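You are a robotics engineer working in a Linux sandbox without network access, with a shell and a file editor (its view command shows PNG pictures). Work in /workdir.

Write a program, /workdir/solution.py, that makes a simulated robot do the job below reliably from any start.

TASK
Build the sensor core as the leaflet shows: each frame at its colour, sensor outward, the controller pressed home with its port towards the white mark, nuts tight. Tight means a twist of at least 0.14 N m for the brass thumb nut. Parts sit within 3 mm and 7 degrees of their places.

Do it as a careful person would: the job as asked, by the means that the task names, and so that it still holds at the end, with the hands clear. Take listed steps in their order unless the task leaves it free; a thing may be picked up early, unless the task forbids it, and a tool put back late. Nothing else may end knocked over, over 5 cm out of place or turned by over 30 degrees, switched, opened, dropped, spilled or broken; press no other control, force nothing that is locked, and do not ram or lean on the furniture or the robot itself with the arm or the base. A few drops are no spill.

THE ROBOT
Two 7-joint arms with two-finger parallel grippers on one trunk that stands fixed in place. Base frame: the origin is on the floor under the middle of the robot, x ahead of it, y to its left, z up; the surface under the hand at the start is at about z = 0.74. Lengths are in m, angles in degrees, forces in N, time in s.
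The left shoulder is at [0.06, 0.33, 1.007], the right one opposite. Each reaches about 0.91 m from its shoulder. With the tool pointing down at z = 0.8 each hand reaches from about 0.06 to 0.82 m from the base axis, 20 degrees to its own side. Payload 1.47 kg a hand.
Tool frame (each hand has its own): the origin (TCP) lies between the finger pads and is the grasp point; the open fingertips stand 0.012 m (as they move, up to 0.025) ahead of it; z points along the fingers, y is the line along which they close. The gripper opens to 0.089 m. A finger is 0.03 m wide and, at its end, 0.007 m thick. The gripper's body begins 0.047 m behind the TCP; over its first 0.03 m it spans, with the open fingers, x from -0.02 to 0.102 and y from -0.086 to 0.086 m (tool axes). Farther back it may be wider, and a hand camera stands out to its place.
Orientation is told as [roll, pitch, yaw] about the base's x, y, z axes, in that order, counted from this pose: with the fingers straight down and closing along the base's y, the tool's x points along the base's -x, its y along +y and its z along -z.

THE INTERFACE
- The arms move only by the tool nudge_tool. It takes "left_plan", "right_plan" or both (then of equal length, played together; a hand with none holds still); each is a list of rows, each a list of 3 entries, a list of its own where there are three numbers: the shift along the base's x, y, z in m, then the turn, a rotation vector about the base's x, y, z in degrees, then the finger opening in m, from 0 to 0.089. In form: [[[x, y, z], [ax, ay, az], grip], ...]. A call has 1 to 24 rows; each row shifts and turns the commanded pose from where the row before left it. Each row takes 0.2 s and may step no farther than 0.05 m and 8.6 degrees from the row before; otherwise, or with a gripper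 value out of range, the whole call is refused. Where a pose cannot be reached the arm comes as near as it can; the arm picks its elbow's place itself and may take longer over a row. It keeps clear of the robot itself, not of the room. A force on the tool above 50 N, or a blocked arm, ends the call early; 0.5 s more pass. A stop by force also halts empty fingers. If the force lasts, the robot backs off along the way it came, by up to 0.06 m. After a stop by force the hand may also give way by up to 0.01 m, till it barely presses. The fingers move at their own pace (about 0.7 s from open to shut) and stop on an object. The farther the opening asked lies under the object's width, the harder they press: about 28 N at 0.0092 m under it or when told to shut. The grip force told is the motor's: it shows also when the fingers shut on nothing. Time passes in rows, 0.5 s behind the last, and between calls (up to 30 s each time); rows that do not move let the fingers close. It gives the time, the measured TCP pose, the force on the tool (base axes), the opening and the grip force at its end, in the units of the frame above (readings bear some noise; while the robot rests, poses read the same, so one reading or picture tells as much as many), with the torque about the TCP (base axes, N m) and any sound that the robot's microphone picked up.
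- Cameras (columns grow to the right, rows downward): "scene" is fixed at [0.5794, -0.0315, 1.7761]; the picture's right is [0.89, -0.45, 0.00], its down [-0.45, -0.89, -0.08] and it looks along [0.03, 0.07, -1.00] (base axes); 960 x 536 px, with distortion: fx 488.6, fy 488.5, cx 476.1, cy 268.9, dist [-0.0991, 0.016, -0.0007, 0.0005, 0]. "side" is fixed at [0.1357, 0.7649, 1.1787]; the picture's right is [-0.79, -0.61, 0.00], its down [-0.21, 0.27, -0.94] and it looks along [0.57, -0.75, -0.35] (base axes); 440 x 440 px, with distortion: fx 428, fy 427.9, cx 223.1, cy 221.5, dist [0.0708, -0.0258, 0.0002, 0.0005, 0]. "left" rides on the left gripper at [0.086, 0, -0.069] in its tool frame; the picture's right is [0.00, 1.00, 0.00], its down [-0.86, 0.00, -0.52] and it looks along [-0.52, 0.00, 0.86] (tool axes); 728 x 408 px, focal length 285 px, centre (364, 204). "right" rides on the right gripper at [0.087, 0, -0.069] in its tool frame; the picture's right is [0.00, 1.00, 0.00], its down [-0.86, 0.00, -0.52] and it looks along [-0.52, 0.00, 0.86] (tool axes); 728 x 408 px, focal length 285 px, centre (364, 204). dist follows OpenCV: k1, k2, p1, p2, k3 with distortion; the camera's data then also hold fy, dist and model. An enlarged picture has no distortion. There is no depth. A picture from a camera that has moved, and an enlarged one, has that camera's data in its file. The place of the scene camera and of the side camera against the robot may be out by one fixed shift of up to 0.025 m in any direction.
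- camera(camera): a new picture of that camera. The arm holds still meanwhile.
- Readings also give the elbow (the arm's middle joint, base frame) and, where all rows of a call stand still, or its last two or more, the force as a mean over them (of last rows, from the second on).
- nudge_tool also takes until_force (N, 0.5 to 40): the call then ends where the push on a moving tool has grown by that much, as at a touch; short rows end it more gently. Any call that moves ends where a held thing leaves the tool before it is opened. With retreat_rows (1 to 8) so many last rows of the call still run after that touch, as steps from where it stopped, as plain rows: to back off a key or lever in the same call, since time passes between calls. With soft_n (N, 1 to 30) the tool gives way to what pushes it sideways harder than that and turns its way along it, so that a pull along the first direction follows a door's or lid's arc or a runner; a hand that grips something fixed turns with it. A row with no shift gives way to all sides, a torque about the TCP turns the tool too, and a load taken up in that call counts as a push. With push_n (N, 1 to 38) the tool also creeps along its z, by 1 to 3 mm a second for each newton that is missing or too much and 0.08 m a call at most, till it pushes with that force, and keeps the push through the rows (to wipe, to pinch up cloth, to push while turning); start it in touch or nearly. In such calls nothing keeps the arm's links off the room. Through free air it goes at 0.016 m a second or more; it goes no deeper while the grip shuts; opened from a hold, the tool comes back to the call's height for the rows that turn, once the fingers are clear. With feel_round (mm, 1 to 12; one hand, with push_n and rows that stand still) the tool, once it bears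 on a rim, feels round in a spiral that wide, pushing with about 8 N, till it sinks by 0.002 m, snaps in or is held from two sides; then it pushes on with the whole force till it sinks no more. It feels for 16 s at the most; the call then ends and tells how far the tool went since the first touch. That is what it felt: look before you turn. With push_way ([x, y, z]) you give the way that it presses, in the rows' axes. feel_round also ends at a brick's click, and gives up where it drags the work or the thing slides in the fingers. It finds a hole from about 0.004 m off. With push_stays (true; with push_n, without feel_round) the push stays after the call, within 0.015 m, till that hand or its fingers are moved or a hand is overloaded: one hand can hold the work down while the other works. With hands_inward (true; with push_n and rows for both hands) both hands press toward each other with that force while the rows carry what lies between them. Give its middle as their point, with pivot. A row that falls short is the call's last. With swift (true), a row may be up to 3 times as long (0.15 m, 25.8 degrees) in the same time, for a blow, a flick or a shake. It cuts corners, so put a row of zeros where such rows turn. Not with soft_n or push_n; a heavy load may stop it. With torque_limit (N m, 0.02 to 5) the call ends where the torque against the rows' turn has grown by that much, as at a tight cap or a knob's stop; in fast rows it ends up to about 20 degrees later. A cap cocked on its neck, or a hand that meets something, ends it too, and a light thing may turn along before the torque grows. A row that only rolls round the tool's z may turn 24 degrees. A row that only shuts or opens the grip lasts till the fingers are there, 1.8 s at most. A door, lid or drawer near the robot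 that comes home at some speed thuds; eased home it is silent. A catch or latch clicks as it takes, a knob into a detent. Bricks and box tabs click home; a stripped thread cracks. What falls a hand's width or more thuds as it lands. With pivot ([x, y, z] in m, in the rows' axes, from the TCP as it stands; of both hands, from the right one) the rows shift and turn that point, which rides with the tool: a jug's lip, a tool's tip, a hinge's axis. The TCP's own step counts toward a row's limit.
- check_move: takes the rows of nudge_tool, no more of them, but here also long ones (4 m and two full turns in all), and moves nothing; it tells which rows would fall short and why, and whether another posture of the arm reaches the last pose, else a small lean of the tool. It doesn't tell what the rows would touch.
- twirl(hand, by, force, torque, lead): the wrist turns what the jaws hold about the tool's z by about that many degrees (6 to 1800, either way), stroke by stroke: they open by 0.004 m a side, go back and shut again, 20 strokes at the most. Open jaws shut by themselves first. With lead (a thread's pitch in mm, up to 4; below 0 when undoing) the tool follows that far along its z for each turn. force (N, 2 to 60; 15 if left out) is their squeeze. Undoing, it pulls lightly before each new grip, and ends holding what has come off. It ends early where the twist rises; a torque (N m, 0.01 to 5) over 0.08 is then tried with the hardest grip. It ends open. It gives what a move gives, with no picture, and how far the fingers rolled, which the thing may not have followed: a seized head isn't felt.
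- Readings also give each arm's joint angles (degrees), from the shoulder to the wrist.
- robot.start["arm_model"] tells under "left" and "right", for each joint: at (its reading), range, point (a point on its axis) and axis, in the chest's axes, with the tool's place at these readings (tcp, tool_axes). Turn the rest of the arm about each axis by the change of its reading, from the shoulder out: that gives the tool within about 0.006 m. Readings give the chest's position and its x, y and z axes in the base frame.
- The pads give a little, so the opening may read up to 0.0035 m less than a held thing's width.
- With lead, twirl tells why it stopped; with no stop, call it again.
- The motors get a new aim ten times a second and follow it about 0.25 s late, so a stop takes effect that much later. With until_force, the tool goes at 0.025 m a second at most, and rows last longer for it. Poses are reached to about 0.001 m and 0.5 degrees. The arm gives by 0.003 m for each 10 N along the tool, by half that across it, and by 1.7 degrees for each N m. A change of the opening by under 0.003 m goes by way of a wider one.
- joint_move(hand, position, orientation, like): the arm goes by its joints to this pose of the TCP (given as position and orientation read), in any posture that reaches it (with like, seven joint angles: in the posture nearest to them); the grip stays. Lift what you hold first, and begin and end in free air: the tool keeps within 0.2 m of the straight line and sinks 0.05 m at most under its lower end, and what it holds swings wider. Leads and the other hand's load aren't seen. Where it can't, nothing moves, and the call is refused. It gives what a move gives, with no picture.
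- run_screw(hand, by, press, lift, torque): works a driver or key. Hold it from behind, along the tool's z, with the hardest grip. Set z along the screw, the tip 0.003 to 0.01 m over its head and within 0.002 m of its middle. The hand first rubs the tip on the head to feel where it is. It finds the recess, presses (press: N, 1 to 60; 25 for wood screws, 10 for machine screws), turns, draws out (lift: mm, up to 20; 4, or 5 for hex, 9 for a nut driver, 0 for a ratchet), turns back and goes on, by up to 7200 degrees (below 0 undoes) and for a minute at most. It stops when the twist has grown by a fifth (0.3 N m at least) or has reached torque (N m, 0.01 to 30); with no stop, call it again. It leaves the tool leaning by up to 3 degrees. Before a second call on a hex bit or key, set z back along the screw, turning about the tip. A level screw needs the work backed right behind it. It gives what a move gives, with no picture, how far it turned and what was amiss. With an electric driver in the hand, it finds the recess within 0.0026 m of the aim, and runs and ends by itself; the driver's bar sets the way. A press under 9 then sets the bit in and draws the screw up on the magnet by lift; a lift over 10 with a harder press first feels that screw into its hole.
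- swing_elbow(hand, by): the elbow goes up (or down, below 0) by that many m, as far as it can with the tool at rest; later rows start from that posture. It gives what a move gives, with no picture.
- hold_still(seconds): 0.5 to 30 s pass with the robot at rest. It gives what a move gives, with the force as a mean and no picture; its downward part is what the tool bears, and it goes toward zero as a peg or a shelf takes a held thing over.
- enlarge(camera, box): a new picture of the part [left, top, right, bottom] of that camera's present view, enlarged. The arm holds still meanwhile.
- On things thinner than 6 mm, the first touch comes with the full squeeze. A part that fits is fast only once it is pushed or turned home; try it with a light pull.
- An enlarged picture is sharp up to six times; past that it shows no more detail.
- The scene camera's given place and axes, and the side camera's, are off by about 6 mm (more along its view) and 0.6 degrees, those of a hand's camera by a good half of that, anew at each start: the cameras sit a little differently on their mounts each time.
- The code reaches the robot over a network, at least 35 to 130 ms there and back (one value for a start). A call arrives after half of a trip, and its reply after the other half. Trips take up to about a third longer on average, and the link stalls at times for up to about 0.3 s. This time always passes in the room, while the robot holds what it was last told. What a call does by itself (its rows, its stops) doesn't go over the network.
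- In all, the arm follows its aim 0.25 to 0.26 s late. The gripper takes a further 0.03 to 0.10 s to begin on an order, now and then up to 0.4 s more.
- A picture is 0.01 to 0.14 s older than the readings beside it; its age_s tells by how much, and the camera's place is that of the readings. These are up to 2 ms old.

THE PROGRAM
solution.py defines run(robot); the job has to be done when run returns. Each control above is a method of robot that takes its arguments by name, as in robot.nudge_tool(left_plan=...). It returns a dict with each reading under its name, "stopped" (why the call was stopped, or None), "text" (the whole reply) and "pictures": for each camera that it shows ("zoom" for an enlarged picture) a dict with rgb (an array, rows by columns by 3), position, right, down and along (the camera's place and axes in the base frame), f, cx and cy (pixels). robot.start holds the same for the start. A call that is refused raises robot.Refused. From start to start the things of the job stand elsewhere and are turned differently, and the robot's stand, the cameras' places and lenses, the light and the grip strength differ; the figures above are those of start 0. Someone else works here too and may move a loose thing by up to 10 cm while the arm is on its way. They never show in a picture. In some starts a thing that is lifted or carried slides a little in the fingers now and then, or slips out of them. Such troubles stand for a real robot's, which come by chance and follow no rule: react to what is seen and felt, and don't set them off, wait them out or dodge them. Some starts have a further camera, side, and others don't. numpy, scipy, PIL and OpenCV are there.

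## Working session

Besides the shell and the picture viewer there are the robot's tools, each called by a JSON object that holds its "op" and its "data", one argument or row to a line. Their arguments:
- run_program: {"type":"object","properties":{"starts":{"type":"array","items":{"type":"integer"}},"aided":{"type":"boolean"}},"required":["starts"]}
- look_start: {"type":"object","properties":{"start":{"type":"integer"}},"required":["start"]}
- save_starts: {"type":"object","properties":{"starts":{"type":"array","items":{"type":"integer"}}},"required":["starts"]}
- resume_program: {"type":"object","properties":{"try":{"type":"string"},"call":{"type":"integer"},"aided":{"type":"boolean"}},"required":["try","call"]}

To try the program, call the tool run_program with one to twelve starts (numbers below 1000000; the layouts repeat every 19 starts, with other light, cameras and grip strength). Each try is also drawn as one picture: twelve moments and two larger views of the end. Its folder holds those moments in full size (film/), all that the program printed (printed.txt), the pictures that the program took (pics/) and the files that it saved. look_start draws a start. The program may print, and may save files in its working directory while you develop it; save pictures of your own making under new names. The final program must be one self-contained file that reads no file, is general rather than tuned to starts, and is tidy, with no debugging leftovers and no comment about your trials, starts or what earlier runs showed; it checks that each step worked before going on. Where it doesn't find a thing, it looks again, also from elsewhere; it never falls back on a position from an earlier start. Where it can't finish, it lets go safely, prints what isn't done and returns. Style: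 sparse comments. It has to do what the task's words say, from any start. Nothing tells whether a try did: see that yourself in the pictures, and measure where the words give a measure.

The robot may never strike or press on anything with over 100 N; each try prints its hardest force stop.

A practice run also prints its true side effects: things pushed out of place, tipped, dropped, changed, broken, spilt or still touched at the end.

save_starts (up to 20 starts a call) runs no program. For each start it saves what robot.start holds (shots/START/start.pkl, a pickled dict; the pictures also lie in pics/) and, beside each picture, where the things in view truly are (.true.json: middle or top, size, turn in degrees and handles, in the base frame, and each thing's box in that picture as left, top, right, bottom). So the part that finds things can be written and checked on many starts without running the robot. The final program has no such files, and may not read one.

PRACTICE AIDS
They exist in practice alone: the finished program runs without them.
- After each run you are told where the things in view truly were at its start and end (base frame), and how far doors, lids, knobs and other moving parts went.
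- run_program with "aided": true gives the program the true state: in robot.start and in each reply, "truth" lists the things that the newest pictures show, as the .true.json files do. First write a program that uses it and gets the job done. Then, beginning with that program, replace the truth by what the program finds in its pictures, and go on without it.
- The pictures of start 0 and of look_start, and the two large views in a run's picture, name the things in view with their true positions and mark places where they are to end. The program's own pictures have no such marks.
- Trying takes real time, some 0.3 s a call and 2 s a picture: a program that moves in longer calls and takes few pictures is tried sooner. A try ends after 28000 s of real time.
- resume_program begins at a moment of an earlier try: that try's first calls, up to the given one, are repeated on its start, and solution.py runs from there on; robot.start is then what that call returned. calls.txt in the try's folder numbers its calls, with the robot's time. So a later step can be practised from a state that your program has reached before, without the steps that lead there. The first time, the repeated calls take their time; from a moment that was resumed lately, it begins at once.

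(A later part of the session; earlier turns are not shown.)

```bash
cd /workdir && cat src/f_bench.py
```

```text
# ---------------------------------------------------------------- finding things

AREA = (0.58, 0.02), (0.33, 0.55)
WANTED = {BASE: 1, RACK: 1, STAND: 1, TOP: 1, DECK: 1, BATTERY: 1, MOTOR: 1, CONTROLLER: 1, NUT: 4}


def ball(middle, radius):
    return middle + np.vstack([np.eye(3), -np.eye(3)]) * radius


def around(points, margin):
    return np.vstack([points + shift for shift in ball(0, margin)])


def traces(before, after, size):
    """Up to four places where the table has gained a thing of about that size, the plainest first."""
    x, y = np.meshgrid(np.arange(0.17, 0.93, MM), np.arange(-0.55, 0.59, MM))
    points = np.dstack([x, y, np.full_like(x, TABLE + 0.01)])
    old, new = (sample(view.tones, view.project(points)) for view in (before, after))
    change, present = (np.linalg.norm(np.dstack(slopes(image, 1.3)), axis=-1) for image in (new - old, new))
    beside_arms = (x > 0.27) | (np.abs(y - 0.07) < 0.44)
    gain = cv2.GaussianBlur(beside_arms * ramp(np.minimum(change, present), 0.015, 0.05), (0, 0), 0.5 * size / MM)
    for _ in range(4):
        place = points[np.unravel_index(gain.argmax(), gain.shape)]
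        note("trace", place * 1e3, float(gain.max()))  #dbg
        if gain.max() > 0.03:
            yield place
        gain[np.linalg.norm(points - place, axis=-1) < 1.5 * size + 0.01] = 0


class Bench:
    """What lies where, and how the arms get about among it."""

    def __init__(self, robot):
        readings = dict(robot.start)
        self.robot, self.arms = robot, [Arm(robot, readings, name) for name in ("left", "right")]
        self.things, self.phantoms, self.scene_shift = [], [], np.zeros(3)
        self.core, self.before, self.doubts = None, None, 0

    def other(self, arm):
        return self.arms[arm is self.arms[0]]

    def nearest(self, point):
        return min(self.arms, key=lambda arm: norm(arm.shoulder - point))

    def loose(self, kind):
        return [thing for thing in self.things if thing.kind is kind and not thing.seated]

    def near(self, point, reach, *but):
        return [thing.body for thing in self.things
                if thing not in but and norm(thing.middle - point) < reach + thing.kind.shape.radius]

    def clearance(self, points, *but):
        """How near the points come to any thing, up to 30 mm."""
        least = 0.03
        for thing in self.things:
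            close = points[np.linalg.norm(points - thing.middle, axis=1) < thing.kind.shape.radius + least]
            if thing not in but and len(close):
                least = min(least, thing.kind.shape.gap(apply(inv(thing.T), close)))
        return least

    def ceiling(self, *but):
        """The height at which one passes over everything that is not in a hand."""
        but = (*but, *(arm.load for arm in self.arms))
        return max([TABLE + ROD_TIP * MM, *(t.corners[:, 2].max() for t in self.things if t not in but)]) + 0.022

    def above_all(self, arm, T):
        """The pose raised till the hand and its load pass over everything."""
        points = apply(T, arm.hand[0].corners)
        if arm.load:
            points = np.vstack([points, apply(T @ arm.held, arm.load.kind.shape.corners)])
        return lifted(T, max(0, self.ceiling() - points[:, 2].min()))

    def rise(self, arm):
        top = self.above_all(arm, arm.aim)
        if top[2, 3] - arm.aim[2, 3] > 0.003:
            arm.move(top, step=0.02 if arm.load else 0.035)
            self.check_hold(arm)

    def glide(self, arm, goal):
        """Goes along the straight line, over everything."""
        return arm.move(*(self.above_all(arm, T) for T in arm.line(arm.aim, goal, 0.035)))

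    def cross(self, arm, goal, splits=3):
        """Goes by the joints, in halves where the hand would sag or the elbow would near the wall."""
        now, angles = arm.read("joint angles"), arm.posture(goal)
        if angles is None:
            return self.glide(arm, goal)
        path = np.linspace(now, angles, 11)
        poses, rooms = [arm.linkage.forward(a)[0] for a in path], [arm.elbow_room(a) for a in path]
        sags = [self.above_all(arm, T)[2, 3] - T[2, 3] for T in poses]
        if splits and (max(sags) > sags[0] + 0.007 or min(rooms) < min(rooms[0], rooms[-1], 0.003) - 0.001):
            line = [arm.aim, *arm.line(arm.aim, goal, 0.005)]
            half = line[len(line) // 2]
            half = self.above_all(arm, half if norm((wrist_point(half) - arm.shoulder)[:2]) > 0.19 else poses[5])
            return self.cross(arm, half, splits - 1) or self.cross(arm, goal, splits - 1)
        try:
            return arm.swing(goal, angles)
        except self.robot.Refused:
            note("refused", arm.name, arm.T, goal)  #dbg
            return self.glide(arm, goal)

    def travel(self, arm, goal):
        """Up, across and carefully down."""
        self.rise(arm)
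        over = self.above_all(arm, goal)
        stopped = self.cross(arm, over)
        if not stopped and over[2, 3] - goal[2, 3] > 0.003:
            stopped = arm.move(goal, step=0.01, until_force=8)
        shift, turn = arm.miss(goal, np.zeros(3))
        if stopped or norm(shift) > 0.012 or norm(turn) > 3:
            note("short", shift * 1e3, turn, arm.read("joint angles"), arm.wrist(goal), arm.stretch(goal), stopped)  #dbg
            arm.aim = arm.T
            self.check_hold(arm)
            arm.balked.append(goal)
            raise Trouble(f"the {arm.name} hand did not get there")

    def check_hold(self, arm):
        """Keeps track of the held thing; one that has gone is looked for under the last stretch of its way."""
        thing = arm.load
        if thing and arm.holds:
            thing.T = arm.T @ arm.held
        elif thing:
            thing.T = shifted(thing.T, (arm.T @ arm.held - thing.T)[:3, 3] / 2)
            thing.measured, thing.fallen, thing.score, arm.load = False, True, 1.0, None
            if not self.on_core(thing):
                thing.T = lifted(thing.T, TABLE - thing.corners[:, 2].min())
            raise Trouble(f"the {thing.kind.name} slipped out of the fingers")

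    def on_core(self, thing):
        return self.core is not None and np.abs(apply(inv(self.core.T), thing.middle)[:2]).max() < 0.06

    def off_core(self, thing):
        """Whether a thing seen on the table has room there beside the base."""
        inner = thing.middle + 0.6 * (apply(thing.T, thing.kind.shape.skin) - thing.middle)
        return self.core is None or not self.on_core(thing) and BASE.shape.gap(apply(inv(self.core.T), inner)) > -0.002

    def park(self, arm):
        if not arm.parked:
            self.travel(arm, arm.home)

    def stances(self, arm, point, wrists, distance, slant, **style):
        """The poses, with these windings of the wrist, from which the arm can look at the point."""
        for more, wrist in product((0, 12, 24), wrists):
            T = stance(point, heading(arm.shoulder - point) + arm.side * wrist, distance, slant + more, **style)
            if arm.reaches(T) and arm.reaches(self.above_all(arm, T)):
                yield self.above_all(arm, T)

    def look(self, arm, point, wrists, distance, slant, zoom=None, **style):
        T = next(self.stances(arm, point, wrists, distance, slant, **style), None)
        if T is None:
            T = next(self.stances(arm, point, range(35, 320, 15), distance + 0.08, slant + 6), None)
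        if T is None:
            raise Trouble(f"the {arm.name} hand cannot look there")
        self.park(self.other(arm))
        self.travel(arm, T)
        return arm.view(zoom)

    def overview(self):
        for arm in self.arms:
            self.park(arm)
        picture = self.robot.start["pictures"]["scene"]
        whole = View(picture, shifted(camera_pose(picture), self.scene_shift))
        tiles = []
        for (x0, x1), (y0, y1) in product(((0.24, 0.62), (0.53, 0.91)), ((-0.56, -0.12), (-0.2, 0.24), (0.16, 0.6))):
            box = zoom_box(whole.project(np.c_[rect(x0, x1, y0, y1), [TABLE] * 4]), whole.size)
            tiles.append(self.robot.enlarge(camera="scene", box=box)["pictures"]["zoom"])
        keep("overview", tiles=tiles)  #dbg
        return stitched(tiles, whole.camera)

    def remember(self):
        """Keeps a view of the table by which to tell where a thing has fallen."""
        self.before = self.overview()

    def lookouts(self):
        """Views of the whole table: from above, and then from either hand."""
        yield self.overview(), *AREA
        for wrists, x, y in product(((50, 70), (300, 280)), (0.44, 0.68), (-0.12, -0.34, 0.12, 0.36)):
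            point = np.array([x, y, TABLE])
            yield self.look(self.nearest(point), point, wrists, 0.36, 22, ball(point, 0.17)), point[:2], 0.17

    def is_new(self, thing, *but):
        """Whether a sighting is within reach, and neither a thing that is known already nor a part of one."""
        if norm((thing.middle - self.nearest(thing.middle).shoulder)[:2]) > 0.82 and thing.kind.pinches:
            return False
        for other in self.things + self.phantoms:
            if other in but:
                continue
            if other.kind is thing.kind and norm(other.middle - thing.middle) < 0.016:
                return False
            shape = other.kind.shape
            inside = np.abs(apply(inv(other.T), thing.middle) - shape.middle) < shape.corners.max(0) - shape.middle
            if other in self.things and not other.measured and other.kind is not STAND and inside[:2].all():
                return False
        return True

    def notice(self, kind, view, centre, span, rests=None):
        missing = WANTED.get(kind, 4 if kind is POSTS else 1) - sum(thing.kind is kind for thing in self.things)
        keep = 2 * missing + (8 if kind.shape.radius < 0.085 else 2)
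        for thing in search(kind, view, centre, span, rests, keep) if missing else ():
            if missing and thing.score > 0.4 and self.is_new(thing) and self.off_core(thing):
                note("noticed", thing)  #dbg
                self.things.append(thing)
                missing -= 1

    def review(self, view, point, *but):
        """Corrects the places of the things near a point that were only seen from afar."""
        for thing in self.things:
            if not thing.measured and thing not in but and norm(thing.middle - point) < 0.13 + thing.kind.shape.radius:
                better = refined(thing.kind, thing.T, [view], 0.015, (-2, 0, 2), self.near(thing.middle, 0.06, thing))
                if better.score > 0.5:
                    thing.T, thing.measured = better.T, True

    def aspects(self, arm, thing):
        """Windings of the wrist for two looks at a thing, and their slant; a frame is never seen edge-on."""
        if thing.kind not in FRAMES.values() or abs(thing.T[2, 2]) > 0.7:
            more = 80 * (self.doubts % 3)
            return np.add((55, 40, 75), more), np.add((140, 120, 300, 312), more) % 360, 24
        first = 30 + (arm.side * (heading(thing.T[:3, 2]) + 45 - heading(arm.shoulder - thing.middle)) - 30) % 90
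        return (first, first + 12, first - 12), (first + 90, first + 75, (first + 270) % 360, first + 180), 44

    def guesses(self, thing, view):
        """Where a picture shows that the thing may be: where it was, under that, or somewhere near."""
        kind, point = thing.kind, thing.middle
        hiders = self.near(point, 0.2, thing)
        turns = [a + b for a in (0, 180)[:1 + (kind.period == 360)] for b in (-4, 0, 4)]
        falls = np.arange(0, thing.corners[:, 2].min() - TABLE, 0.02) if self.on_core(thing) else []
        known = [refined(kind, lifted(thing.T, -fall), [view], 0.02, turns, hiders) for fall in (0, *falls[1:])]
        found = search(kind, view, point, 0.02, kind.rests, 1, hiders) if kind is NUT else []
        if max(guess.score for guess in known + found) < (0.75 if thing.fallen else 0.55):
            found += search(kind, view, point, 0.13, kind.rests, 3, hiders)
        return known + [guess for guess in found if self.off_core(guess)]

    def landings(self, thing, view):
        """How a picture shows that a fallen thing may lie at its place, on the table or on what stands there."""
        kind, point = thing.kind, thing.middle
        top = max([TABLE, *(apply(T, shape.corners)[:, 2].max() for shape, T in self.near(point, 0, thing))])
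        rests = [lifted(rest, height) for rest in kind.rests for height in np.arange(0, top - TABLE + 0.01, 0.025)]
        return search(kind, view, point, 0.02 + kind.shape.radius / 2, rests, 2, self.near(point, 0.2, thing))

    def has_room(self, seen, views, *but):
        """Whether a sighting is neither deep in the table nor in a loose part that the pictures still show."""
        others = (other for other in self.things if other not in but and other.kind.pinches and not other.seated
                  and max(sunk(seen, [other.body]), sunk(other, [seen.body])) > 0.005)
        return sunk(seen, []) < 0.005 and all(judged(other.kind, other.T, views).edges < 0.5 for other in others)

    def examine(self, thing, wide, guesses):
        """The best of some guesses at one spot, by a second look from another side."""
        middle = guesses[0].middle
        arm = self.nearest(middle)
        _, wrists, slant = self.aspects(arm, guesses[0])
        close = self.look(arm, middle, wrists, 0.26, slant, around(guesses[0].corners, 0.035 if thing.fallen else 0.02))
        views, hiders = [wide, close], self.near(middle, 0.1, thing)
        _, best = max((resolved(guess, views, hiders) for guess in guesses[:8]), key=FIRST)
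        best = hunted(best, views, hiders) if best.edges < 0.5 else best
        if thing.fallen and not sure(best) and best.score > 0.3 and best.kind.shape.radius < 0.05:
            note("tumbling", best, round(best.edges, 2))  #dbg
            best = tumbled(best, views, hiders)
        best = oriented(best, views, hiders)
        best.score *= self.has_room(best, views, thing)
        note("located", best, round(best.edges, 2), "from", guesses[:3], "was", thing)  #dbg
        snap("close", views, [best])  #dbg
        return best

    def sightings(self, thing, guessing, expected):
        """What close looks show of a thing; a poor match counts only just where the thing is expected."""
        arm, point, found = self.nearest(thing.middle), thing.middle, []
        wrists, _, slant = self.aspects(arm, thing)
        wide = self.look(arm, point, wrists, 0.3, slant, ball(point, thing.kind.shape.radius + 0.11))
        self.review(wide, point, thing)
        guesses = sorted((guess for guess in guessing(thing, wide) if guess.score > 0.25 and self.is_new(guess, thing)),
                         key=lambda guess: -guess.score)
        snap("wide", [wide], guesses[:1], [thing])  #dbg
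        for _ in range(3):
            if guesses and not any(map(sure, found)):
                here = [guess for guess in guesses if norm(guess.middle - guesses[0].middle) < 0.03]
                guesses = [guess for guess in guesses if guess not in here]
                found.append(self.examine(thing, wide, here))
        return [seen for seen in found
                if sure(seen) or expected and merit(seen) > 0.2 and norm((seen.middle - point)[:2]) < 0.03]

    def locate(self, thing):
        """Measures a thing from two sides, also if it has moved or fallen; tells whether it is there."""
        found, T = [], thing.T
        for place in traces(self.before, self.overview(), thing.kind.shape.radius) if thing.fallen else ():
            thing.T = pose(p=place)
            found += self.sightings(thing, self.landings, True)
            if any(map(sure, found)):
                break
        else:
            thing.T = T
            found += self.sightings(thing, self.guesses, thing.measured)
        if found:
            best = max(found, key=merit)
            thing.T, thing.score, thing.measured = levelled(best), max(best.score, 0.6), True
            thing.fallen = thing.fallen and not sure(best)
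        self.doubts = 0 if any(map(sure, found)) else self.doubts + 1
        return bool(found)

    def find(self, kind):
        """A loose thing of that kind, measured from close by; one that is on the core comes first."""
        lookouts = self.lookouts()
        while True:
            for thing in sorted(self.loose(kind), key=lambda t: (not self.on_core(t), -t.score)):
                if self.locate(thing):
                    return thing
                self.things.remove(thing)
                self.phantoms.append(thing)
            lookout = next(lookouts, None)
            if lookout is None:
                phantoms, self.phantoms = self.phantoms, []
                raise (Trouble if phantoms else Lost)(f"the {kind.name} is nowhere to be seen")
            self.notice(kind, *lookout, kind.rests)

    def move_core(self, T):
        back, aloof = inv(self.core.T), (self.core, *(arm.load for arm in self.arms))
        for thing in self.things:
            if thing not in aloof and (thing.seated or thing.measured and self.on_core(thing)):
                thing.T = T @ back @ thing.T
        self.core.T = pose(rz(heading(T[:3, 0])), (*T[:2, 3], TABLE))

    def assembly(self):
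        """The core as it stands, as one kind of thing; the frames have too much play to go by."""
        shape, back = Shape(), inv(self.core.T)
        shape.marks = BASE.shape.marks
        for thing in self.things:
            if thing.seated:
                edges = len(shape.rows)
                shape.include(thing.kind.shape, back @ thing.T)
                if thing.kind not in (BASE, POSTS, TOP):
                    del shape.rows[edges:]
        return Kind("base", shape, 360, [np.eye(4)])

    def find_core(self, arm):
        """Looks for the core where it stood, and all over the table if it is gone."""
        kind, middle = self.assembly(), self.core.middle - EZ * 0.025
        wide = self.look(arm, middle, (55, 40), 0.36, 22, ball(middle, 0.2))
        guesses = [refined(kind, self.core.T, [wide], 0.035, (-3, 0, 3), step=0.002)]
        lookouts = chain([(wide, middle[:2], 0.14)], self.lookouts())
        while max(guess.score for guess in guesses) < 0.5:
            lookout = next(lookouts, None)
            if lookout is None:
                raise Lost("the base is nowhere to be seen")
            guesses += search(kind, *lookout)
        self.move_core(max(guesses, key=lambda guess: guess.score).T)
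        self.core.measured, self.core.fallen = True, False
        note("core found", self.core, [g.score for g in guesses])  #dbg

    def calibrate(self, arm):
        """Finds how the hand's camera really sits, and where the base really is."""
        self.find_core(arm)
        middle, views = self.core.middle - EZ * 0.025, []
        for wrist, distance, slant, off_axis, aside in ((45, 0.27, 14, 24, 22), (95, 0.36, 38, 22, -18),
                                                        (160, 0.27, 12, 12, 0), (230, 0.3, 20, 26, 20),
                                                        (280, 0.28, 30, 12, -22), (310, 0.38, 36, 24, 0)):
            wrists = [wrist + (a if wrist > 180 else -a) for a in (0, 20, 40, 60, 80)] + [50, 305]
            views.append(self.look(arm, middle, wrists, distance, slant, around(self.core.corners, 0.008),
                                   off_axis=off_axis, aside=aside))
        change, T = calibrate(BASE.shape, self.core.T, views)
        scores = [agreement(BASE.shape, T, [view]) for view in views]
        note("calibrated", arm.name, change, T, np.round(scores, 2))  #dbg
        snap("calib", views, [Thing(BASE, T)])  #dbg
        if min(scores) < 0.45:
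            raise Trouble(f"the {arm.name} camera does not agree with itself")
        arm.mount = arm.mount @ change
        self.move_core(T)

    def survey(self):
        """Finds the base and all that is in plain sight."""
        for view, centre, span in self.lookouts():
            for kind in WANTED:
                self.notice(kind, view, centre, span)
            if all(self.loose(kind) for kind in (BASE, STAND, RACK)):
                break
        else:
            raise Lost("the base, the posts or the frames are nowhere to be seen")
        (self.core,), (stand,), (rack,) = (self.loose(kind) for kind in (BASE, STAND, RACK))
        self.core.seated = self.core.measured = True
        self.things += [Thing(POSTS, stand.T @ at(24, y, 8), 0.6) for y in (72, 24, -24, -72)]
        slots = [rack.T @ at(0, y, 45.8) @ pose(rot(EX * 90)) for y in SLOTS]
        self.things += [Thing(kind, T, 0.6) for kind, T in zip(FRAMES.values(), slots)]
        snap("survey", [view], self.things)  #dbg

    def align_scene(self, seen):
        """Corrects what the fixed camera showed by the base's true place, and learns how far the table goes."""
        shift = (self.core.T - seen)[:3, 3] * (1, 1, 0)
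        if norm(shift) < 0.035:
            self.scene_shift = shift
            for thing in self.things:
                if thing is not self.core:
                    thing.T = shifted(thing.T, shift)
        right = self.arms[1]
        right.wall = min(right.wall, *(thing.middle[1] - 0.15 for thing in self.things if thing.score >= 0.6))

    def sort_frames(self):
        """Tells which frame stands in which slot of the rack."""
        frames = [thing for thing in self.things if thing.kind in FRAMES.values()]
        (rack,) = self.loose(RACK)
        middle = np.mean([frame.middle for frame in frames], 0)
        views = [self.look(self.nearest(middle), middle, wrists, 0.34, 36, ball(middle, 0.12))
                 for wrists in ((45, 60), (110, 90, 300))]
        found = refined(RACK, rack.T, views, 0.02, (-2, 0, 2), [frame.body for frame in frames])
        if found.score < 0.4:
            found = max([found, *search(RACK, views[0], middle[:2], 0.13)], key=lambda thing: thing.score)
        note("rack", found)  #dbg
        back = inv(rack.T)
        for thing in (rack, *frames):
            thing.T, thing.measured = found.T @ back @ thing.T, True
        options = []
        for frame in frames:
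            hiders = self.near(middle, 0.1, frame)
            (_, T), = sweep(frame.kind.shape, [frame.T], views, grid(0.006, 0.001), 0.001, hiders, 1)
            frame.T = fit(frame.kind.shape, T, views, FREE, hiders=hiders)[1]
            ways = [(kind, faced(kind, frame.T, views, hiders, 0)) for kind in FRAMES.values()]
            options.append([Thing(kind, T, tint(kind.shape, T, views, hiders)) for kind, T in ways])
        orders = ([row[k] for row, k in zip(options, order)] for order in permutations(range(4)))
        for frame, seen in zip(frames, max(orders, key=lambda order: sum(seen.score for seen in order))):
            frame.kind, frame.T = seen.kind, seen.T
        note("frames", frames, [np.round([t.score for t in row], 2) for row in options])  #dbg
        snap("frames", views, [*frames, rack])  #dbg
```

```bash
cd /workdir && cat src/e_kinds.py
```

```text
# ---------------------------------------------------------------- the kinds of things

@dataclass(frozen=True)
class Pinch:
    """A place to grip, in mm: the fingers close along `across` with their tips `depth` past the centre.

    With no depth, the place is so thin that only the corners of slanting fingers get a hold on it.
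    """
    centre: tuple
    across: tuple
    width: float
    depth: float
    cost: float = 0
    slope: float = 0.6

    @property
    def opening(self):
        return (self.width + (14 if self.depth else 9)) * MM

    def held(self, y, z, share=1.0, aside=0.0):
        """The thing's pose in the tool frame, from the tool's y and z in the thing's frame."""
        x = np.cross(y, z)
        lead = z * self.depth * share + x * aside if self.depth else -0.8 * z - 15 * x * np.sign(x[2] * z[2])
        return inv(pose(np.c_[x, y, z], (self.centre + lead) * MM - z * fingertip(self.width * MM)))


@dataclass(eq=False)
class Kind:
    """A rest is a pose in which the thing can lie on the table.

    It is the same after `period` degrees about its z, and after the half turn `swap` if it has one.
    """
    name: str
    shape: Shape
    period: float
    rests: list
    pinches: tuple = ()
    swap: tuple = None

    def spun(self, T, turn):
        return turned(T, T[:3, :3] @ turn, apply(T, self.shape.middle * (0, 0, self.period != 360)))

    @property
    def stable(self):
        return [rest for rest in self.rests if np.abs(rest[2, :3]).max() > 0.98]

    def tipping(self, T, rest):
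        """How far the thing may be off a rest, towards that pose, and still drop into it; a flat one, nearly on end."""
        up = rest[2, :3]
        aside = unit(T[2, :3] - up * (up @ T[2, :3]) + 1e-6 * rest[0, :3])
        angle = np.degrees(np.arctan2(*np.ptp(self.shape.corners @ np.c_[aside, up], axis=0)))
        return angle * (0.55 + 0.4 * ramp(angle, 66, 76))

    def tipped(self, T, rest):
        """By how many degrees a pose is off a rest."""
        if self.period == 1:
            return abs(between(T[2, :3], EZ) - between(rest[2, :3], EZ))
        return between(T[2, :3], rest[2, :3])

    def headings(self, rest, step):
        period = self.period if abs(rest[2, 2]) > 0.99 else 360
        return np.linspace(0, period, int(period / step) + 1, endpoint=False)


@dataclass(eq=False)
class Thing:
    kind: Kind
    T: np.ndarray
    score: float = 0.0
    measured: bool = False
    seated: bool = False
    edges: float = 0.0
    fallen: bool = False

    @property
    def body(self):
        return self.kind.shape, self.T

    @property
    def middle(self):
        return apply(self.T, self.kind.shape.middle)

    @property
    def corners(self):
        return apply(self.T, self.kind.shape.corners)


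def resting(shape, turn=(0, 0, 0), height=0.0):
    R = rot(turn)
    middle = R @ shape.middle
    return pose(R, (-middle[0], -middle[1], height * MM - (shape.corners @ R[2]).min()))


def kind(name, shape, period, rests, *pinches, swap=None):
    return Kind(name, shape, period, [resting(shape, *rest) for rest in rests], pinches, swap)


def all_round(height, width, depth, step, cost=0):
    return [Pinch((0, 0, height), tuple(towards(a)), width, depth, cost) for a in range(0, 180, step)]


X, Y, Z = (1, 0, 0), (0, 1, 0), (0, 0, 1)
UPRIGHT, RAISED, TOPPLED, FLIPPED = ((0, 0, 0), 0), ((0, 0, 0), 8), ((90, 0, 0), 0), ((180, 0, 0), 0)
ON_SIDE, ON_END = [TOPPLED, ((-90, 0, 0), 0)], [((0, 90, 0), 0), ((0, -90, 0), 0)]
FALLEN = [((tilt, 0, 0), height) for tilt in range(0, 76, 15) for height in (0, 22)]
BASE = kind("base", base_shape(), 360, [UPRIGHT], Pinch((-38.5, 0, 33), X, 6.8, 9), Pinch((38.5, 0, 33), X, 6.8, 9))
BATTERY = kind("battery", battery_shape(), 360, [UPRIGHT, FLIPPED, *ON_SIDE, *ON_END],
               Pinch((0, 0, 10.5), Y, 27.4, 5), Pinch((0, 0, 10.5), X, 62.4, 5, 20), Pinch((0, 0, 8), Z, 16.3, 6, 40))
MOTOR = kind("motor", motor_shape(), 180, [UPRIGHT, FLIPPED, ON_SIDE[0], ON_END[0]],
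             *all_round(13, 34.8, 6, 90), Pinch((0, 0, 13.5), Z, 27, 6, 60))
DECK = kind("deck", deck_shape(), 360, [((0, 0, 0), 10), UPRIGHT, FLIPPED],
            Pinch((0, 0, 7), Y, 29, 3.5), Pinch((0, 0, 0.8), Y, 44, 3, 8),
            Pinch((0, 12.75, 7), X, 40, 2.5, 15), Pinch((0, -12.75, 7), X, 40, 2.5, 15))
CONTROLLER = kind("controller", controller_shape(), 360, [UPRIGHT, FLIPPED, ((80, 0, 0), 0), ((-80, 0, 0), 0)],
                  Pinch((0, 0, 8.8), Y, 29.1, 4), Pinch((0.2, 0, 9.5), X, 52.2, 4.5, 20))
POSTS = kind("post", post_shape(), 90, [RAISED, UPRIGHT, TOPPLED], *all_round(70, 17.8, 10, 90),
             *all_round(56, 17.8, 10, 90, 30), *all_round(42, 17.8, 10, 90, 60), swap=(180, 0, 0))
TOP_BAR = Pinch((0, 37.3, 0), Z, 2, 10, slope=0.72)
BARS = [*(Pinch(tuple(37.35 * way), tuple(way), 8.3, 0, slope=0.5) for way in (EX, -EX, -EY)),
        *(Pinch((x, y, 0), Z, 2, 8, 60, 0.72) for x, y in ((37.3, 0), (31, -31), (-31, -31)))]
FRAMES = {colour: kind(f"{colour} frame", frame_shape(colour), 360, [((90, 0, 0), 4.3), *FALLEN, FLIPPED],
                       TOP_BAR, *BARS, swap=(0, 0, 180)) for colour in SIDES}
TOP = kind("top frame", top_shape(), 90, [UPRIGHT, *(((tilt, 0, 0), 0) for tilt in (25, 50, 70, 150, 180))],
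           *all_round(19, 22, 9, 45), *(Pinch((*(47.1 * way[:2]), 1.5), tuple(way), 8.8, 4, 80) for way in (EX, EY, -EX, -EY)))
NUT = kind("nut", nut_shape(), 1, [UPRIGHT, RAISED, FLIPPED, ((180, 0, 0), 8), ((48, 0, 0), 0), ((132, 0, 0), 0), TOPPLED],
           *all_round(8, 22, 4, 15))
COLLAR = collar_shape()
STAND = kind("stand", stand_shape(), 360, [UPRIGHT])
RACK = kind("rack", rack_shape(), 180, [UPRIGHT])

LEVEL, FREE, LOOSE = (5, 5, 0.01, 0.002, 0.002, 5), (4, 4, 4, 5, 5, 5), (8, 8, 8, 15, 15, 15)
WIDE = 5, 4, 2.5, 1.6, 1, 0.6


def judged(kind, T, views, hiders=(), play=LEVEL, reaches=(1.6, 1.0, 0.6)):
    """The thing as fitted from that pose, scored by its edges and its colours."""
    edges, T = fit(kind.shape, T, views, play, hiders=hiders, reaches=reaches)
    return Thing(kind, T, np.sqrt(edges * max(0.0, tint(kind.shape, T, views, hiders))), edges=edges)


def merit(thing):
    return thing.score * thing.edges


def sure(thing):
    return thing.edges > 0.58 and thing.score > (0.3 if thing.edges > 0.68 else 0.45)


def levelled(thing):
    """The pose without the small tilt that a fit leaves on a thing that rests."""
    for rest in thing.kind.stable:
        up = thing.T[:3, :3] @ rest[2, :3]
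        if between(up, EZ) < np.degrees(0.0009 / thing.kind.shape.radius):
            return turned(thing.T, np.degrees(np.cross(up, EZ)), thing.middle)
    return thing.T


def refined(kind, T, views, span, turns, hiders=(), play=LEVEL, step=0.0015):
    """The best fit near a pose, within a span and over the given turns about the vertical."""
    middle = apply(T, kind.shape.middle)
    poses = [turned(T, EZ * angle, middle) for angle in turns]
    found = sweep(kind.shape, poses, views, grid(span, step), step, hiders, keep=min(3, len(poses)))
    return max((judged(kind, T, views, hiders, play) for _, T in found), key=lambda thing: thing.score)


def search(kind, view, centre, span, rests=None, keep=3, hiders=()):
    """Things of a kind in a picture, the likeliest first."""
    fine, found = np.degrees(0.0025 / kind.shape.radius), []
    seeds = [(score, T, rest) for rest in (kind.rests[:1] if rests is None else rests)
             for seek in [traced if kind is TOP and rest[2, 2] < 0 else spots]
             for score, T in seek(kind.shape, rest, kind.headings(rest, max(6, 1.5 * fine)), view, centre, span, keep)]
    seeds.sort(key=lambda seed: -seed[0])
    for score, T, rest in seeds[:keep + 8]:
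        if score > 0.4 * seeds[0][0]:
            turns = kind.headings(rest, fine)
            if kind.shape.radius > 0.085 or kind.swap and len(turns) > 100:
                turns = np.arange(-6, 7) * fine
            found.append(refined(kind, T, [view], 0.009, turns, hiders))
    return sorted(found, key=lambda thing: -thing.score)


def hunted(thing, views, hiders):
    """A poor fit made better, if that can be done by turns and shifts about all axes from coarse to fine."""
    shape, poses = thing.kind.shape, [thing.T]
    turns, shifts = (np.array(list(product(range(-n, n + 1), repeat=3))) for n in (1, 3))
    for step in np.array([3, 3, 3, 2, 2, 1.2]) * shape.radius / 50:
        poses = [turned(T, turn * np.degrees(2.5 * step / shape.radius), apply(T, shape.middle))
                 for T in poses for turn in turns]
        poses = [T for _, T in sweep(shape, poses, views, shifts * step, step, hiders, 3)]
    return max([thing, *(judged(thing.kind, T, views, hiders, LOOSE, WIDE[2:]) for T in poses)],
               key=lambda option: option.edges * (option.score + 0.2))


def sunk(thing, hiders):
    """How deep a thing would be in the table or in other things."""
    skin = apply(thing.T, thing.kind.shape.skin)
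    return -min([skin[:, 2].min() - TABLE, *(shape.gap(apply(inv(T), skin)) for shape, T in hiders)])


def tumbled(thing, views, hiders):
    """A poor fit made better by trying the thing's bare outline at all angles, and then its half turns."""
    kind, shape, step = thing.kind, thing.kind.shape.plain, thing.kind.shape.radius / 9
    ray = unit(thing.middle - views[0].eye)
    middle = thing.middle + ray * max(0, TABLE + 0.035 - thing.middle[2]) / ray[2]
    poses = [pose(rz(azimuth) @ rot(EY * tilt) @ rz(spin), middle) @ pose(p=-shape.middle) for tilt in range(0, 91, 15)
             for azimuth in np.linspace(0, 360, int(24 * np.sin(np.radians(tilt))) + 1, endpoint=False)
             for spin in range(0, min(kind.period, 180), 20 if kind.period == 360 else 45)]
    shifts = np.vstack([grid(4 * step, step) + ray * depth for depth in np.arange(-0.035, 0.035, step)])
    found = [Thing(replace(kind, shape=shape), T, score * tint(shape, T, views, hiders))
             for score, T in sweep(shape, poses, views, shifts, step, keep=40)]
    found = sorted((guess for guess in found if sunk(guess, hiders) < 2 * step), key=lambda guess: -guess.score)
    fits = [judged(kind, hunted(guess, views, hiders).T, views, hiders, FREE) for guess in found[:3]]
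    best = max([thing, *fits], key=lambda option: merit(option) - (sunk(option, hiders) > 0.007))
    turns = [Thing(kind, turned(best.T, axis * 180, best.middle)) for axis in best.T[:3, :3].T if not kind.swap]
    return max((hunted(option, views, hiders) for option in (best, *turns)), key=merit)


def resolved(guess, views, hiders):
    """The thing as several pictures show it, from a guess out of the first; also how well that bears out."""
    kind, ray = guess.kind, unit(guess.middle - views[0].eye)
    level = refined(kind, guess.T, views, 0.006, [0], hiders)
    free = judged(kind, level.T, views, hiders, FREE)
    if free.edges < 0.5:
        poses = [shifted(guess.T, ray * depth) for depth in np.arange(-0.05, 0.03, 0.004)]
        for _, T in sweep(kind.shape, poses, views, grid(0.004, 0.002), 0.002, hiders, 2):
            free = max(free, judged(kind, T, views, hiders, LOOSE, WIDE), key=merit)
    return merit(level) + merit(free), free


def oriented(thing, views, hiders):
    """The thing the way round that the pictures show, where it looks much the same another way round."""
    kind = thing.kind
    if kind is NUT and abs(thing.T[2, 2]) > 0.5:
        over = turned(thing.T, thing.T[:3, 0] * 180, apply(thing.T, EZ * 7.75 * MM))
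        flipped, upright = sorted((thing, judged(kind, over, views, hiders, FREE)), key=lambda nut: nut.T[2, 2])
        return flipped if agreement(COLLAR, flipped.T, views, hiders) > 0.3 else upright
    if kind.period < 360:
        return thing
    if kind not in FRAMES.values():
        return max(thing, refined(kind, kind.spun(thing.T, EZ * 180), views, 0.003, [0], hiders, FREE), key=merit)
    turns = (0, 90) if abs(thing.T[2, 2]) > 0.3 else (0,)
    poses = [faced(kind, kind.spun(thing.T, EZ * turn), views, hiders, 0) for turn in turns]
    return max((judged(kind, T, views, hiders, FREE) for T in poses), key=lambda option: option.edges)


def faced(kind, T, views, hiders, doubt):
    """A frame's pose with the sensor on the side where the pictures show it, if they leave no doubt."""
    views = [view for view in views if abs(unit(view.eye - T[:3, 3]) @ T[:3, 2]) > 0.22]
    other = kind.spun(T, EY * 180)
    return other if tint(kind.shape, other, views, hiders) > tint(kind.shape, T, views, hiders) + doubt else T


@dataclass(frozen=True, eq=False)
class Step:
    """A part's seat in the core, how far above it the fit begins (mm), and the tool's greatest lean there."""
    kind: Kind
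    seat: np.ndarray
    entry: float
    lean: float

    def seats(self):
        return [self.seat @ at(yaw=a) for a in range(0, 360, max(15, int(self.kind.period)))]


RODS = quarters([ROD, ROD])
FOOT = np.array([(x, y, 0.006) for x, y in product(np.linspace(-0.07, 0.07, 15), repeat=2)])
STEPS = [
    Step(BATTERY, at(0, -19, FLOOR), 4.1, 20),
    Step(MOTOR, at(0, 19.5, FLOOR - 0.3), 4.4, 20),
    Step(DECK, at(0, 0, SUPPORT), 5.7, 16),
    Step(CONTROLLER, at(0, 0, SUPPORT + 3.9), 6.2, 8),
    *(Step(POSTS, at(x, y, FLOOR), ROD_TIP - FLOOR, 25) for x, y in RODS),
    *(Step(FRAMES[colour], at(yaw=SIDES[colour] + 90) @ at(0, -ROD, FLOOR + 42.2) @ pose(rot(EX * 90)), 71.8, 50)
      for colour in ("blue", "green", "red", "yellow")),
    Step(TOP, at(0, 0, FLOOR + POST), ROD_TIP - FLOOR - POST, 20),
    *(Step(NUT, at(x, y, FLOOR + POST + 3), ROD_TIP - FLOOR - POST - 3, 1) for x, y in RODS),
]
```

```bash
cd /workdir && cat src/d_arm.py; cat dbg.py
```

```text
# ---------------------------------------------------------------- the arms

LENS = np.array([0.0866, 0, -0.0693])
LENS_AXES = np.array([[0, -0.8563, -0.5165], [1, 0, 0], [0, -0.5165, 0.8563]])
OPEN = 0.089


def tool(p, yaw, lean=(0, 0, 0)):
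    return pose(rot(lean) @ rz(yaw) @ DOWN, p)


def split(T):
    """A tool pose's lean from straight down, as a rotation vector, and its yaw."""
    lean = unit(np.cross(-EZ, T[:3, 2])) * between(-EZ, T[:3, 2])
    return lean, heading(rot(-lean) @ T[:3, 1]) - 90


def lean_of(T):
    return between(T[:3, 2], -EZ)


def wrist_point(T):
    return T[:3, 3] - 0.247 * T[:3, 2]


def footprint(T):
    """Where the tool and its camera stand over the table."""
    return apply(T, [-0.1 * EZ, LENS])[:, :2]


def way_out(T):
    """The steepest way up that runs between the fingers."""
    return unit(EZ - T[:3, 1] * T[2, 1])


def backed(T, distance):
    return shifted(T, way_out(T) * distance)


def stance(point, azimuth, distance, slant=20.0, off_axis=20.0, aside=0.0):
    """The tool pose whose camera sees the point from that azimuth, at that slant from the vertical."""
    R = rz(azimuth + 180) @ rot(EY * (off_axis - slant)) @ DOWN
    return pose(R, point - R @ (LENS + distance * rot(-EY * off_axis) @ rot(EX * aside) @ EZ))


def zoom_box(pixels, size):
    """A box of the picture's proportions round the pixels."""
    low, high = np.clip(pixels.min(0), 0, size), np.clip(pixels.max(0), 0, size)
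    half = size * np.clip(((high - low + 8) / size).max(), 1 / 6, 1) / 2
    middle = np.clip((low + high) / 2, half, size - half)
    return [int(round(v)) for v in (*(middle - half), *(middle + half))]


def camera_pose(picture):
    u, _, vt = np.linalg.svd(np.array([picture["right"], picture["down"], picture["along"]]).T)
    return pose(u @ vt, picture["position"])


HOMES = {1: tool((0.27, 0.46, 1.02), 70), -1: tool((0.31, -0.33, 1.02), -38)}


class Linkage:
    """An arm's joints, from their axes and the tool's pose at one set of angles."""

    def __init__(self, model, chest, T):
        self.zero, self.T = np.array(model["at"]), T
        self.points, self.axes = apply(chest, model["point"]), model["axis"] @ chest[:3, :3].T

    def forward(self, angles):
        """The tool's pose, and a point and the direction of each joint's axis."""
        T, points, axes = np.eye(4), [], []
        for point, axis, angle in zip(self.points, self.axes, angles - self.zero):
            points.append(apply(T, point))
            axes.append(T[:3, :3] @ axis)
            T = T @ turned(np.eye(4), unit(axis) * angle, point)
        return T @ self.T, np.array(points), np.array(axes)

    def solve(self, goal, angles):
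        """Angles near the given ones that reach the goal with the first joint kept; or None."""
        angles = np.array(angles, float)
        for _ in range(25):
            T, points, axes = self.forward(angles)
            error = np.r_[goal[:3, 3] - T[:3, 3], 0.2 * np.radians(rotvec(goal[:3, :3] @ T[:3, :3].T))]
            if norm(error) < 2e-4:
                return angles
            J = np.c_[np.cross(axes, T[:3, 3] - points), 0.2 * axes][1:]
            step = np.degrees(np.linalg.solve(J @ J.T + 2e-5 * np.eye(6), J @ error))
            angles[1:] += step * min(1, 20 / np.abs(step).max())
        return None


class Arm:
    def __init__(self, robot, readings, name):
        self.robot, self.readings, self.name = robot, readings, name
        self.side = 1 if name == "left" else -1
        self.shoulder = np.array([0.06, 0.33 * self.side, 1.007])
        self.grip, self.aim, self.mount = min(self.gap, OPEN), self.T, np.eye(4)
        self.lens = robot.start["pictures"][name]
        self.load = self.held = self.pinch = None
        self.heard, self.balked = "", []
        chest = pose(np.array(readings["chest axes"]).T, readings["chest position"])
        self.linkage, self.wall = Linkage(readings["arm_model"][name], chest, self.T), -0.48
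        self.home, self.avoid = HOMES[self.side], footprint(HOMES[-self.side])

    def read(self, what):
        return np.array(self.readings[f"{self.name}_{what}"], float)

    @property
    def T(self):
        R = Rotation.from_euler("xyz", self.read("orientation"), degrees=True).as_matrix()
        return pose(R @ DOWN, self.read("position"))

    @property
    def gap(self):
        return float(self.read("finger_gap"))

    @property
    def force(self):
        return self.read("ft_force")

    @property
    def parked(self):
        return norm(self.T[:3, 3] - self.home[:3, 3]) < 0.02

    @property
    def holds(self):
        return self.gap > max(0.0006, self.pinch.width * MM - 0.005)

    def call(self, control, **arguments):
        reply = getattr(self.robot, control)(**arguments)
        self.readings.update(reply)
        self.heard += str(reply.get("heard", ""))
        return reply

    def wrist(self, T):
        """How far the wrist is wound, from 0 to 360; at both ends the camera faces the shoulder."""
        return (self.side * (split(T)[1] - heading(T[:3, 3] - self.shoulder)) + 10) % 360 - 10

    def stretch(self, T):
        d = wrist_point(T) - self.shoulder
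        axial = d @ T[:3, 2]
        return np.hypot(axial, norm(d - axial * T[:3, 2]) - 0.076)

    def posture(self, T):
        """Joint angles for a pose, with the elbow as upright as the wall lets it be."""
        azimuth = -self.side * heading(wrist_point(T) - self.shoulder)
        angles = self.linkage.solve(T, [azimuth, 0, 0, 110, 0, 70, self.wrist(T) - 180])
        for _ in range(14):
            if angles is None or self.elbow_room(angles) > 0.025:
                break
            inward = self.linkage.solve(T, angles + np.eye(7)[0] * 4 * np.sign(angles[1]))
            if inward is None or abs(inward[6]) > 172 or self.elbow_room(inward) < self.elbow_room(angles) + 0.0005:
                break
            angles = inward
        return None if angles is None or abs(angles[6]) > 174 else angles

    def elbow_room(self, angles):
        return self.linkage.forward(angles)[1][3, 1] - 0.135 - self.wall

    def swing(self, T, angles):
        """Goes to a pose by the joints."""
        orientation = Rotation.from_matrix(T[:3, :3] @ DOWN).as_euler("xyz", degrees=True)
        reply = self.call("joint_move", hand=self.name, position=T[:3, 3].tolist(),
                          orientation=orientation.tolist(), like=angles.tolist())
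        if np.abs(self.read("joint angles") - angles).max() > 8: note("posture", angles, self.read("joint angles"))  #dbg
        self.aim = self.T if reply["stopped"] else T
        return reply["stopped"]

    def line(self, start, goal, step):
        """Poses from start to goal, turning the way round that the wrist can go."""
        (lean0, yaw0), (lean1, yaw1) = split(start), split(goal)
        swing = wrap(heading(goal[:3, 3] - self.shoulder) - heading(start[:3, 3] - self.shoulder))
        turn = self.side * (self.wrist(goal) - self.wrist(start)) + swing
        shift = goal[:3, 3] - start[:3, 3]
        count = int(max(norm(shift) / step, (norm(lean1 - lean0) + abs(turn)) / 7.5)) + 1
        return [tool(start[:3, 3] + shift * s, yaw0 + turn * s, lean0 + (lean1 - lean0) * s)
                for s in np.arange(1, count + 1) / count]

    def rows(self, start, poses):
        return [[(b[:3, 3] - a[:3, 3]).tolist(), rotvec(b[:3, :3] @ a[:3, :3].T).tolist(), self.grip]
                for a, b in zip([start, *poses], poses)]

    def play(self, rows, **options):
        for k in range(0, len(rows), 24):
            reply = self.call("nudge_tool", **{f"{self.name}_plan": rows[k:k + 24]}, **options)
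            if reply["stopped"]:
                note("stop", self.name, reply["stopped"], self.force)  #dbg
                self.aim = self.T
                break
            for shift, turn, _ in rows[k:k + 24]:
                self.aim = pose(rot(turn) @ self.aim[:3, :3], self.aim[:3, 3] + shift)
        return reply["stopped"]

    def move(self, *goals, step=0.04, **options):
        poses = [self.aim]
        for goal in goals:
            poses += self.line(poses[-1], goal, step)
        return self.play(self.rows(poses[0], poses[1:]), **options)

    def miss(self, goal, point):
        """The shift of a point in the tool frame, and the turn, that are left to reach the goal."""
        return apply(goal, point) - apply(self.T, point), rotvec(goal[:3, :3] @ self.T[:3, :3].T)

    def steer(self, shift, turn, point, count=1, **options):
        """Shifts that point and turns about it; turns finer than the arm can make are left out."""
        turn = np.clip(np.where(np.abs(turn) > 0.3, 0.8 * turn, 0), -5, 5)
        lever = self.T[:3, :3] @ point
        shift = shift + lever - rot(turn) @ lever
        count = max(count, int(norm(shift) / 0.02) + 1)
        return self.play([[(shift / count).tolist(), (turn / count).tolist(), self.grip]] * count, **options)

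    def settle(self, goal, point=np.zeros(3), within=0.7 * MM):
        for _ in range(6):
            shift, turn = self.miss(goal, point)
            if np.abs(shift).max() < within and np.abs(turn).max() < 0.45:
                return
            self.steer(0.8 * shift, turn, point)

    def fingers(self, opening):
        self.grip = float(np.clip(opening, 0, OPEN))
        self.play(self.rows(self.aim, [self.aim]))

    @property
    def hand(self):
        return hand_shape(round(self.gap / MM)), self.T

    def reaches(self, T):
        """Whether the pose is in range, clear of the trunk, the wall and the other hand, and unlike any that failed."""
        x, y, _ = wrist_point(T)
        return (self.stretch(T) < 0.638 and abs(self.wrist(T) - 180) < (165 if self.side > 0 else 152)
                and norm((x, y) - self.shoulder[:2]) > 0.2 and (x > 0.18 or self.side * y > 0.14)
                and all(np.abs(footprint(T) - footprint(P)).max() > 0.05 for P in self.balked)
                and apply(T, hand_shape(89).corners)[:, 1].min() - 0.02 > self.wall
                and (np.linalg.norm(footprint(T)[:, None] - self.avoid, axis=-1) > [[0.21, 0.18], [0.18, 0.15]]).all())

    def works(self, T, height):
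        return self.reaches(T) and self.reaches(lifted(T, height))

    def suits(self, T):
        """A tool that leans far needs a closer check of the joints."""
        if lean_of(T) < 20:
            return True
        angles = self.posture(T)
        return angles is not None and abs(angles[6]) < 168 and self.elbow_room(angles) > 0.015

    def view(self, points=None, *hiders):
        """A picture from the hand's camera, enlarged round the points if there are any."""
        self.call("hold_still", seconds=0.5)
        if points is None:
            picture = self.robot.camera(camera=self.name)["pictures"][self.name]
        else:
            whole = View(self.lens, self.T @ pose(LENS_AXES, LENS) @ self.mount)
            box = zoom_box(whole.project(points), whole.size)
            picture = self.robot.enlarge(camera=self.name, box=box)["pictures"]["zoom"]
        axes = camera_pose(picture)[:3, :3]
        camera = pose(axes, self.T[:3, 3] + axes @ LENS_AXES.T @ LENS)
        fingers = Shape()
        fingers.solids = self.hand[0].solids[:6]
        return View(picture, camera @ self.mount, [(fingers, self.T), *hiders])

# ---- debugging
import pickle, time, os
_D = {"b": None, "n": 0, "t0": time.time()}
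def _f(w):
    if isinstance(w, Thing): return f"<{w.kind.name} {_f(w.T)} s{w.score:.2f}>"
    if isinstance(w, np.ndarray) and w.shape == (4, 4):
        t = np.degrees(np.arccos(np.clip(w[2, 2], -1, 1)))
        return f"({w[0,3]*1e3:.1f},{w[1,3]*1e3:.1f},{w[2,3]*1e3:.1f}|{heading(w[:3,0]):.1f}" + (f" t{t:.1f})" if t > .05 else ")")
    if isinstance(w, np.ndarray): return "[" + " ".join(f"{v:.1f}" if abs(v) > 1 else f"{v:.2f}" for v in w.ravel()) + "]"
    if isinstance(w, (list, tuple)): return "[" + " ".join(map(_f, w)) + "]"
    if isinstance(w, Pinch): return f"w{w.width}"
    if isinstance(w, float): return f"{w:.3g}"
    return str(w)
def note(*words):
    b = _D["b"]
    with open("log.txt", "a") as f:
        f.write((f"{b.arms[0].readings['time']:.0f} #{_D['calls']} " + (f"[real {time.time() - _D['t0']:.0f} cpu {time.process_time():.0f}] " if str(words[0]).startswith("====") else "") if b else "") + " ".join(map(_f, words)) + "\n")
def keep(tag, **data):
    _D["n"] += 1
    pickle.dump(data, open(f"k{_D['n']:03d}_{tag}.pkl", "wb"))
def snap(tag, views, things, others=()):
    _D["n"] += 1
    ims = []
    for v in views:
        im = (255 * (v.rgb[..., ::-1] / 255.) ** .75).astype(np.uint8)
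        for group, col in ((others, (0, 255, 255)), (things, (255, 0, 255))):
            for t in group:
                hid = [o.body for o in _D["b"].things if o.kind is not t.kind or norm(o.middle - t.middle) > .025]
                for p in v.outline(*t.body, hid, 250)[1]: cv2.circle(im, tuple(((p - .5) * 16).astype(int)), 12, col, -1, cv2.LINE_AA, 4)
        ims.append(im)
    cv2.imwrite(f"k{_D['n']:03d}_{tag}.jpg", np.hstack(ims) if len(ims) < 3 else np.vstack([np.hstack(ims[:3]), np.hstack(ims[3:])]), [1, 88])
    data = dict(views=[dict(jpg=cv2.imencode(".jpg", v.rgb, [1, 96, 7, 0x111111])[1], f=v.f, cx=v.centre[0], cy=v.centre[1], camera=v.camera,
                            hiders=[(s.solids, T) for s, T in v.hiders]) for v in views],
                things=[(t.kind.name, t.T) for t in things], world=[(t.kind.name, t.T, t.seated, t.measured) for t in _D["b"].things])
    data["truth"] = _D.get("truth")
    pickle.dump(data, open(f"k{_D['n']:03d}_{tag}.pkl", "wb"))
    note(f"  snap k{_D['n']:03d}_{tag}")
class _Count:
    def __init__(s, r): s._r = r
    def __getattr__(s, k):
        a = getattr(s._r, k)
        if k in ("start", "Refused"): return a
        def g(**kw):
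            _D["calls"] += 1
            if time.time() - _D["t0"] > _D.get("limit", 7800):
                _D["limit"] = 1e9
                raise Lost("out of real time")
            r = a(**kw)
            if r.get("truth"): _D["truth"] = r["truth"]
            for line in r.get("text", "").split("\n"):
                if any(w in line for w in ("sound", "heard", "click", "thud", "microphone", "crack", "slid", "left the")): note("SOUND", line, [k for k in r if not k.startswith(("left", "right"))])
            if "right_elbow" in r:
                with open("poses.txt", "a") as f:
                    f.write(repr((_D["calls"], k, {n: r[n] for n in r if n.startswith(("left_", "right_")) or n in ("time", "stopped")}, kw)) + "\n")
            return r
        return g
def begin(b):
    _D["b"], _D["calls"] = b, 0
    b.robot = _Count(b.robot)
    for a in b.arms: a.robot = b.robot
def only(b): pass
_run = run
def run(robot):
    try:
        _run(robot)
    except Exception as e:
        import traceback
        note("CRASH", traceback.format_exc()); print("CRASH", repr(e))
```

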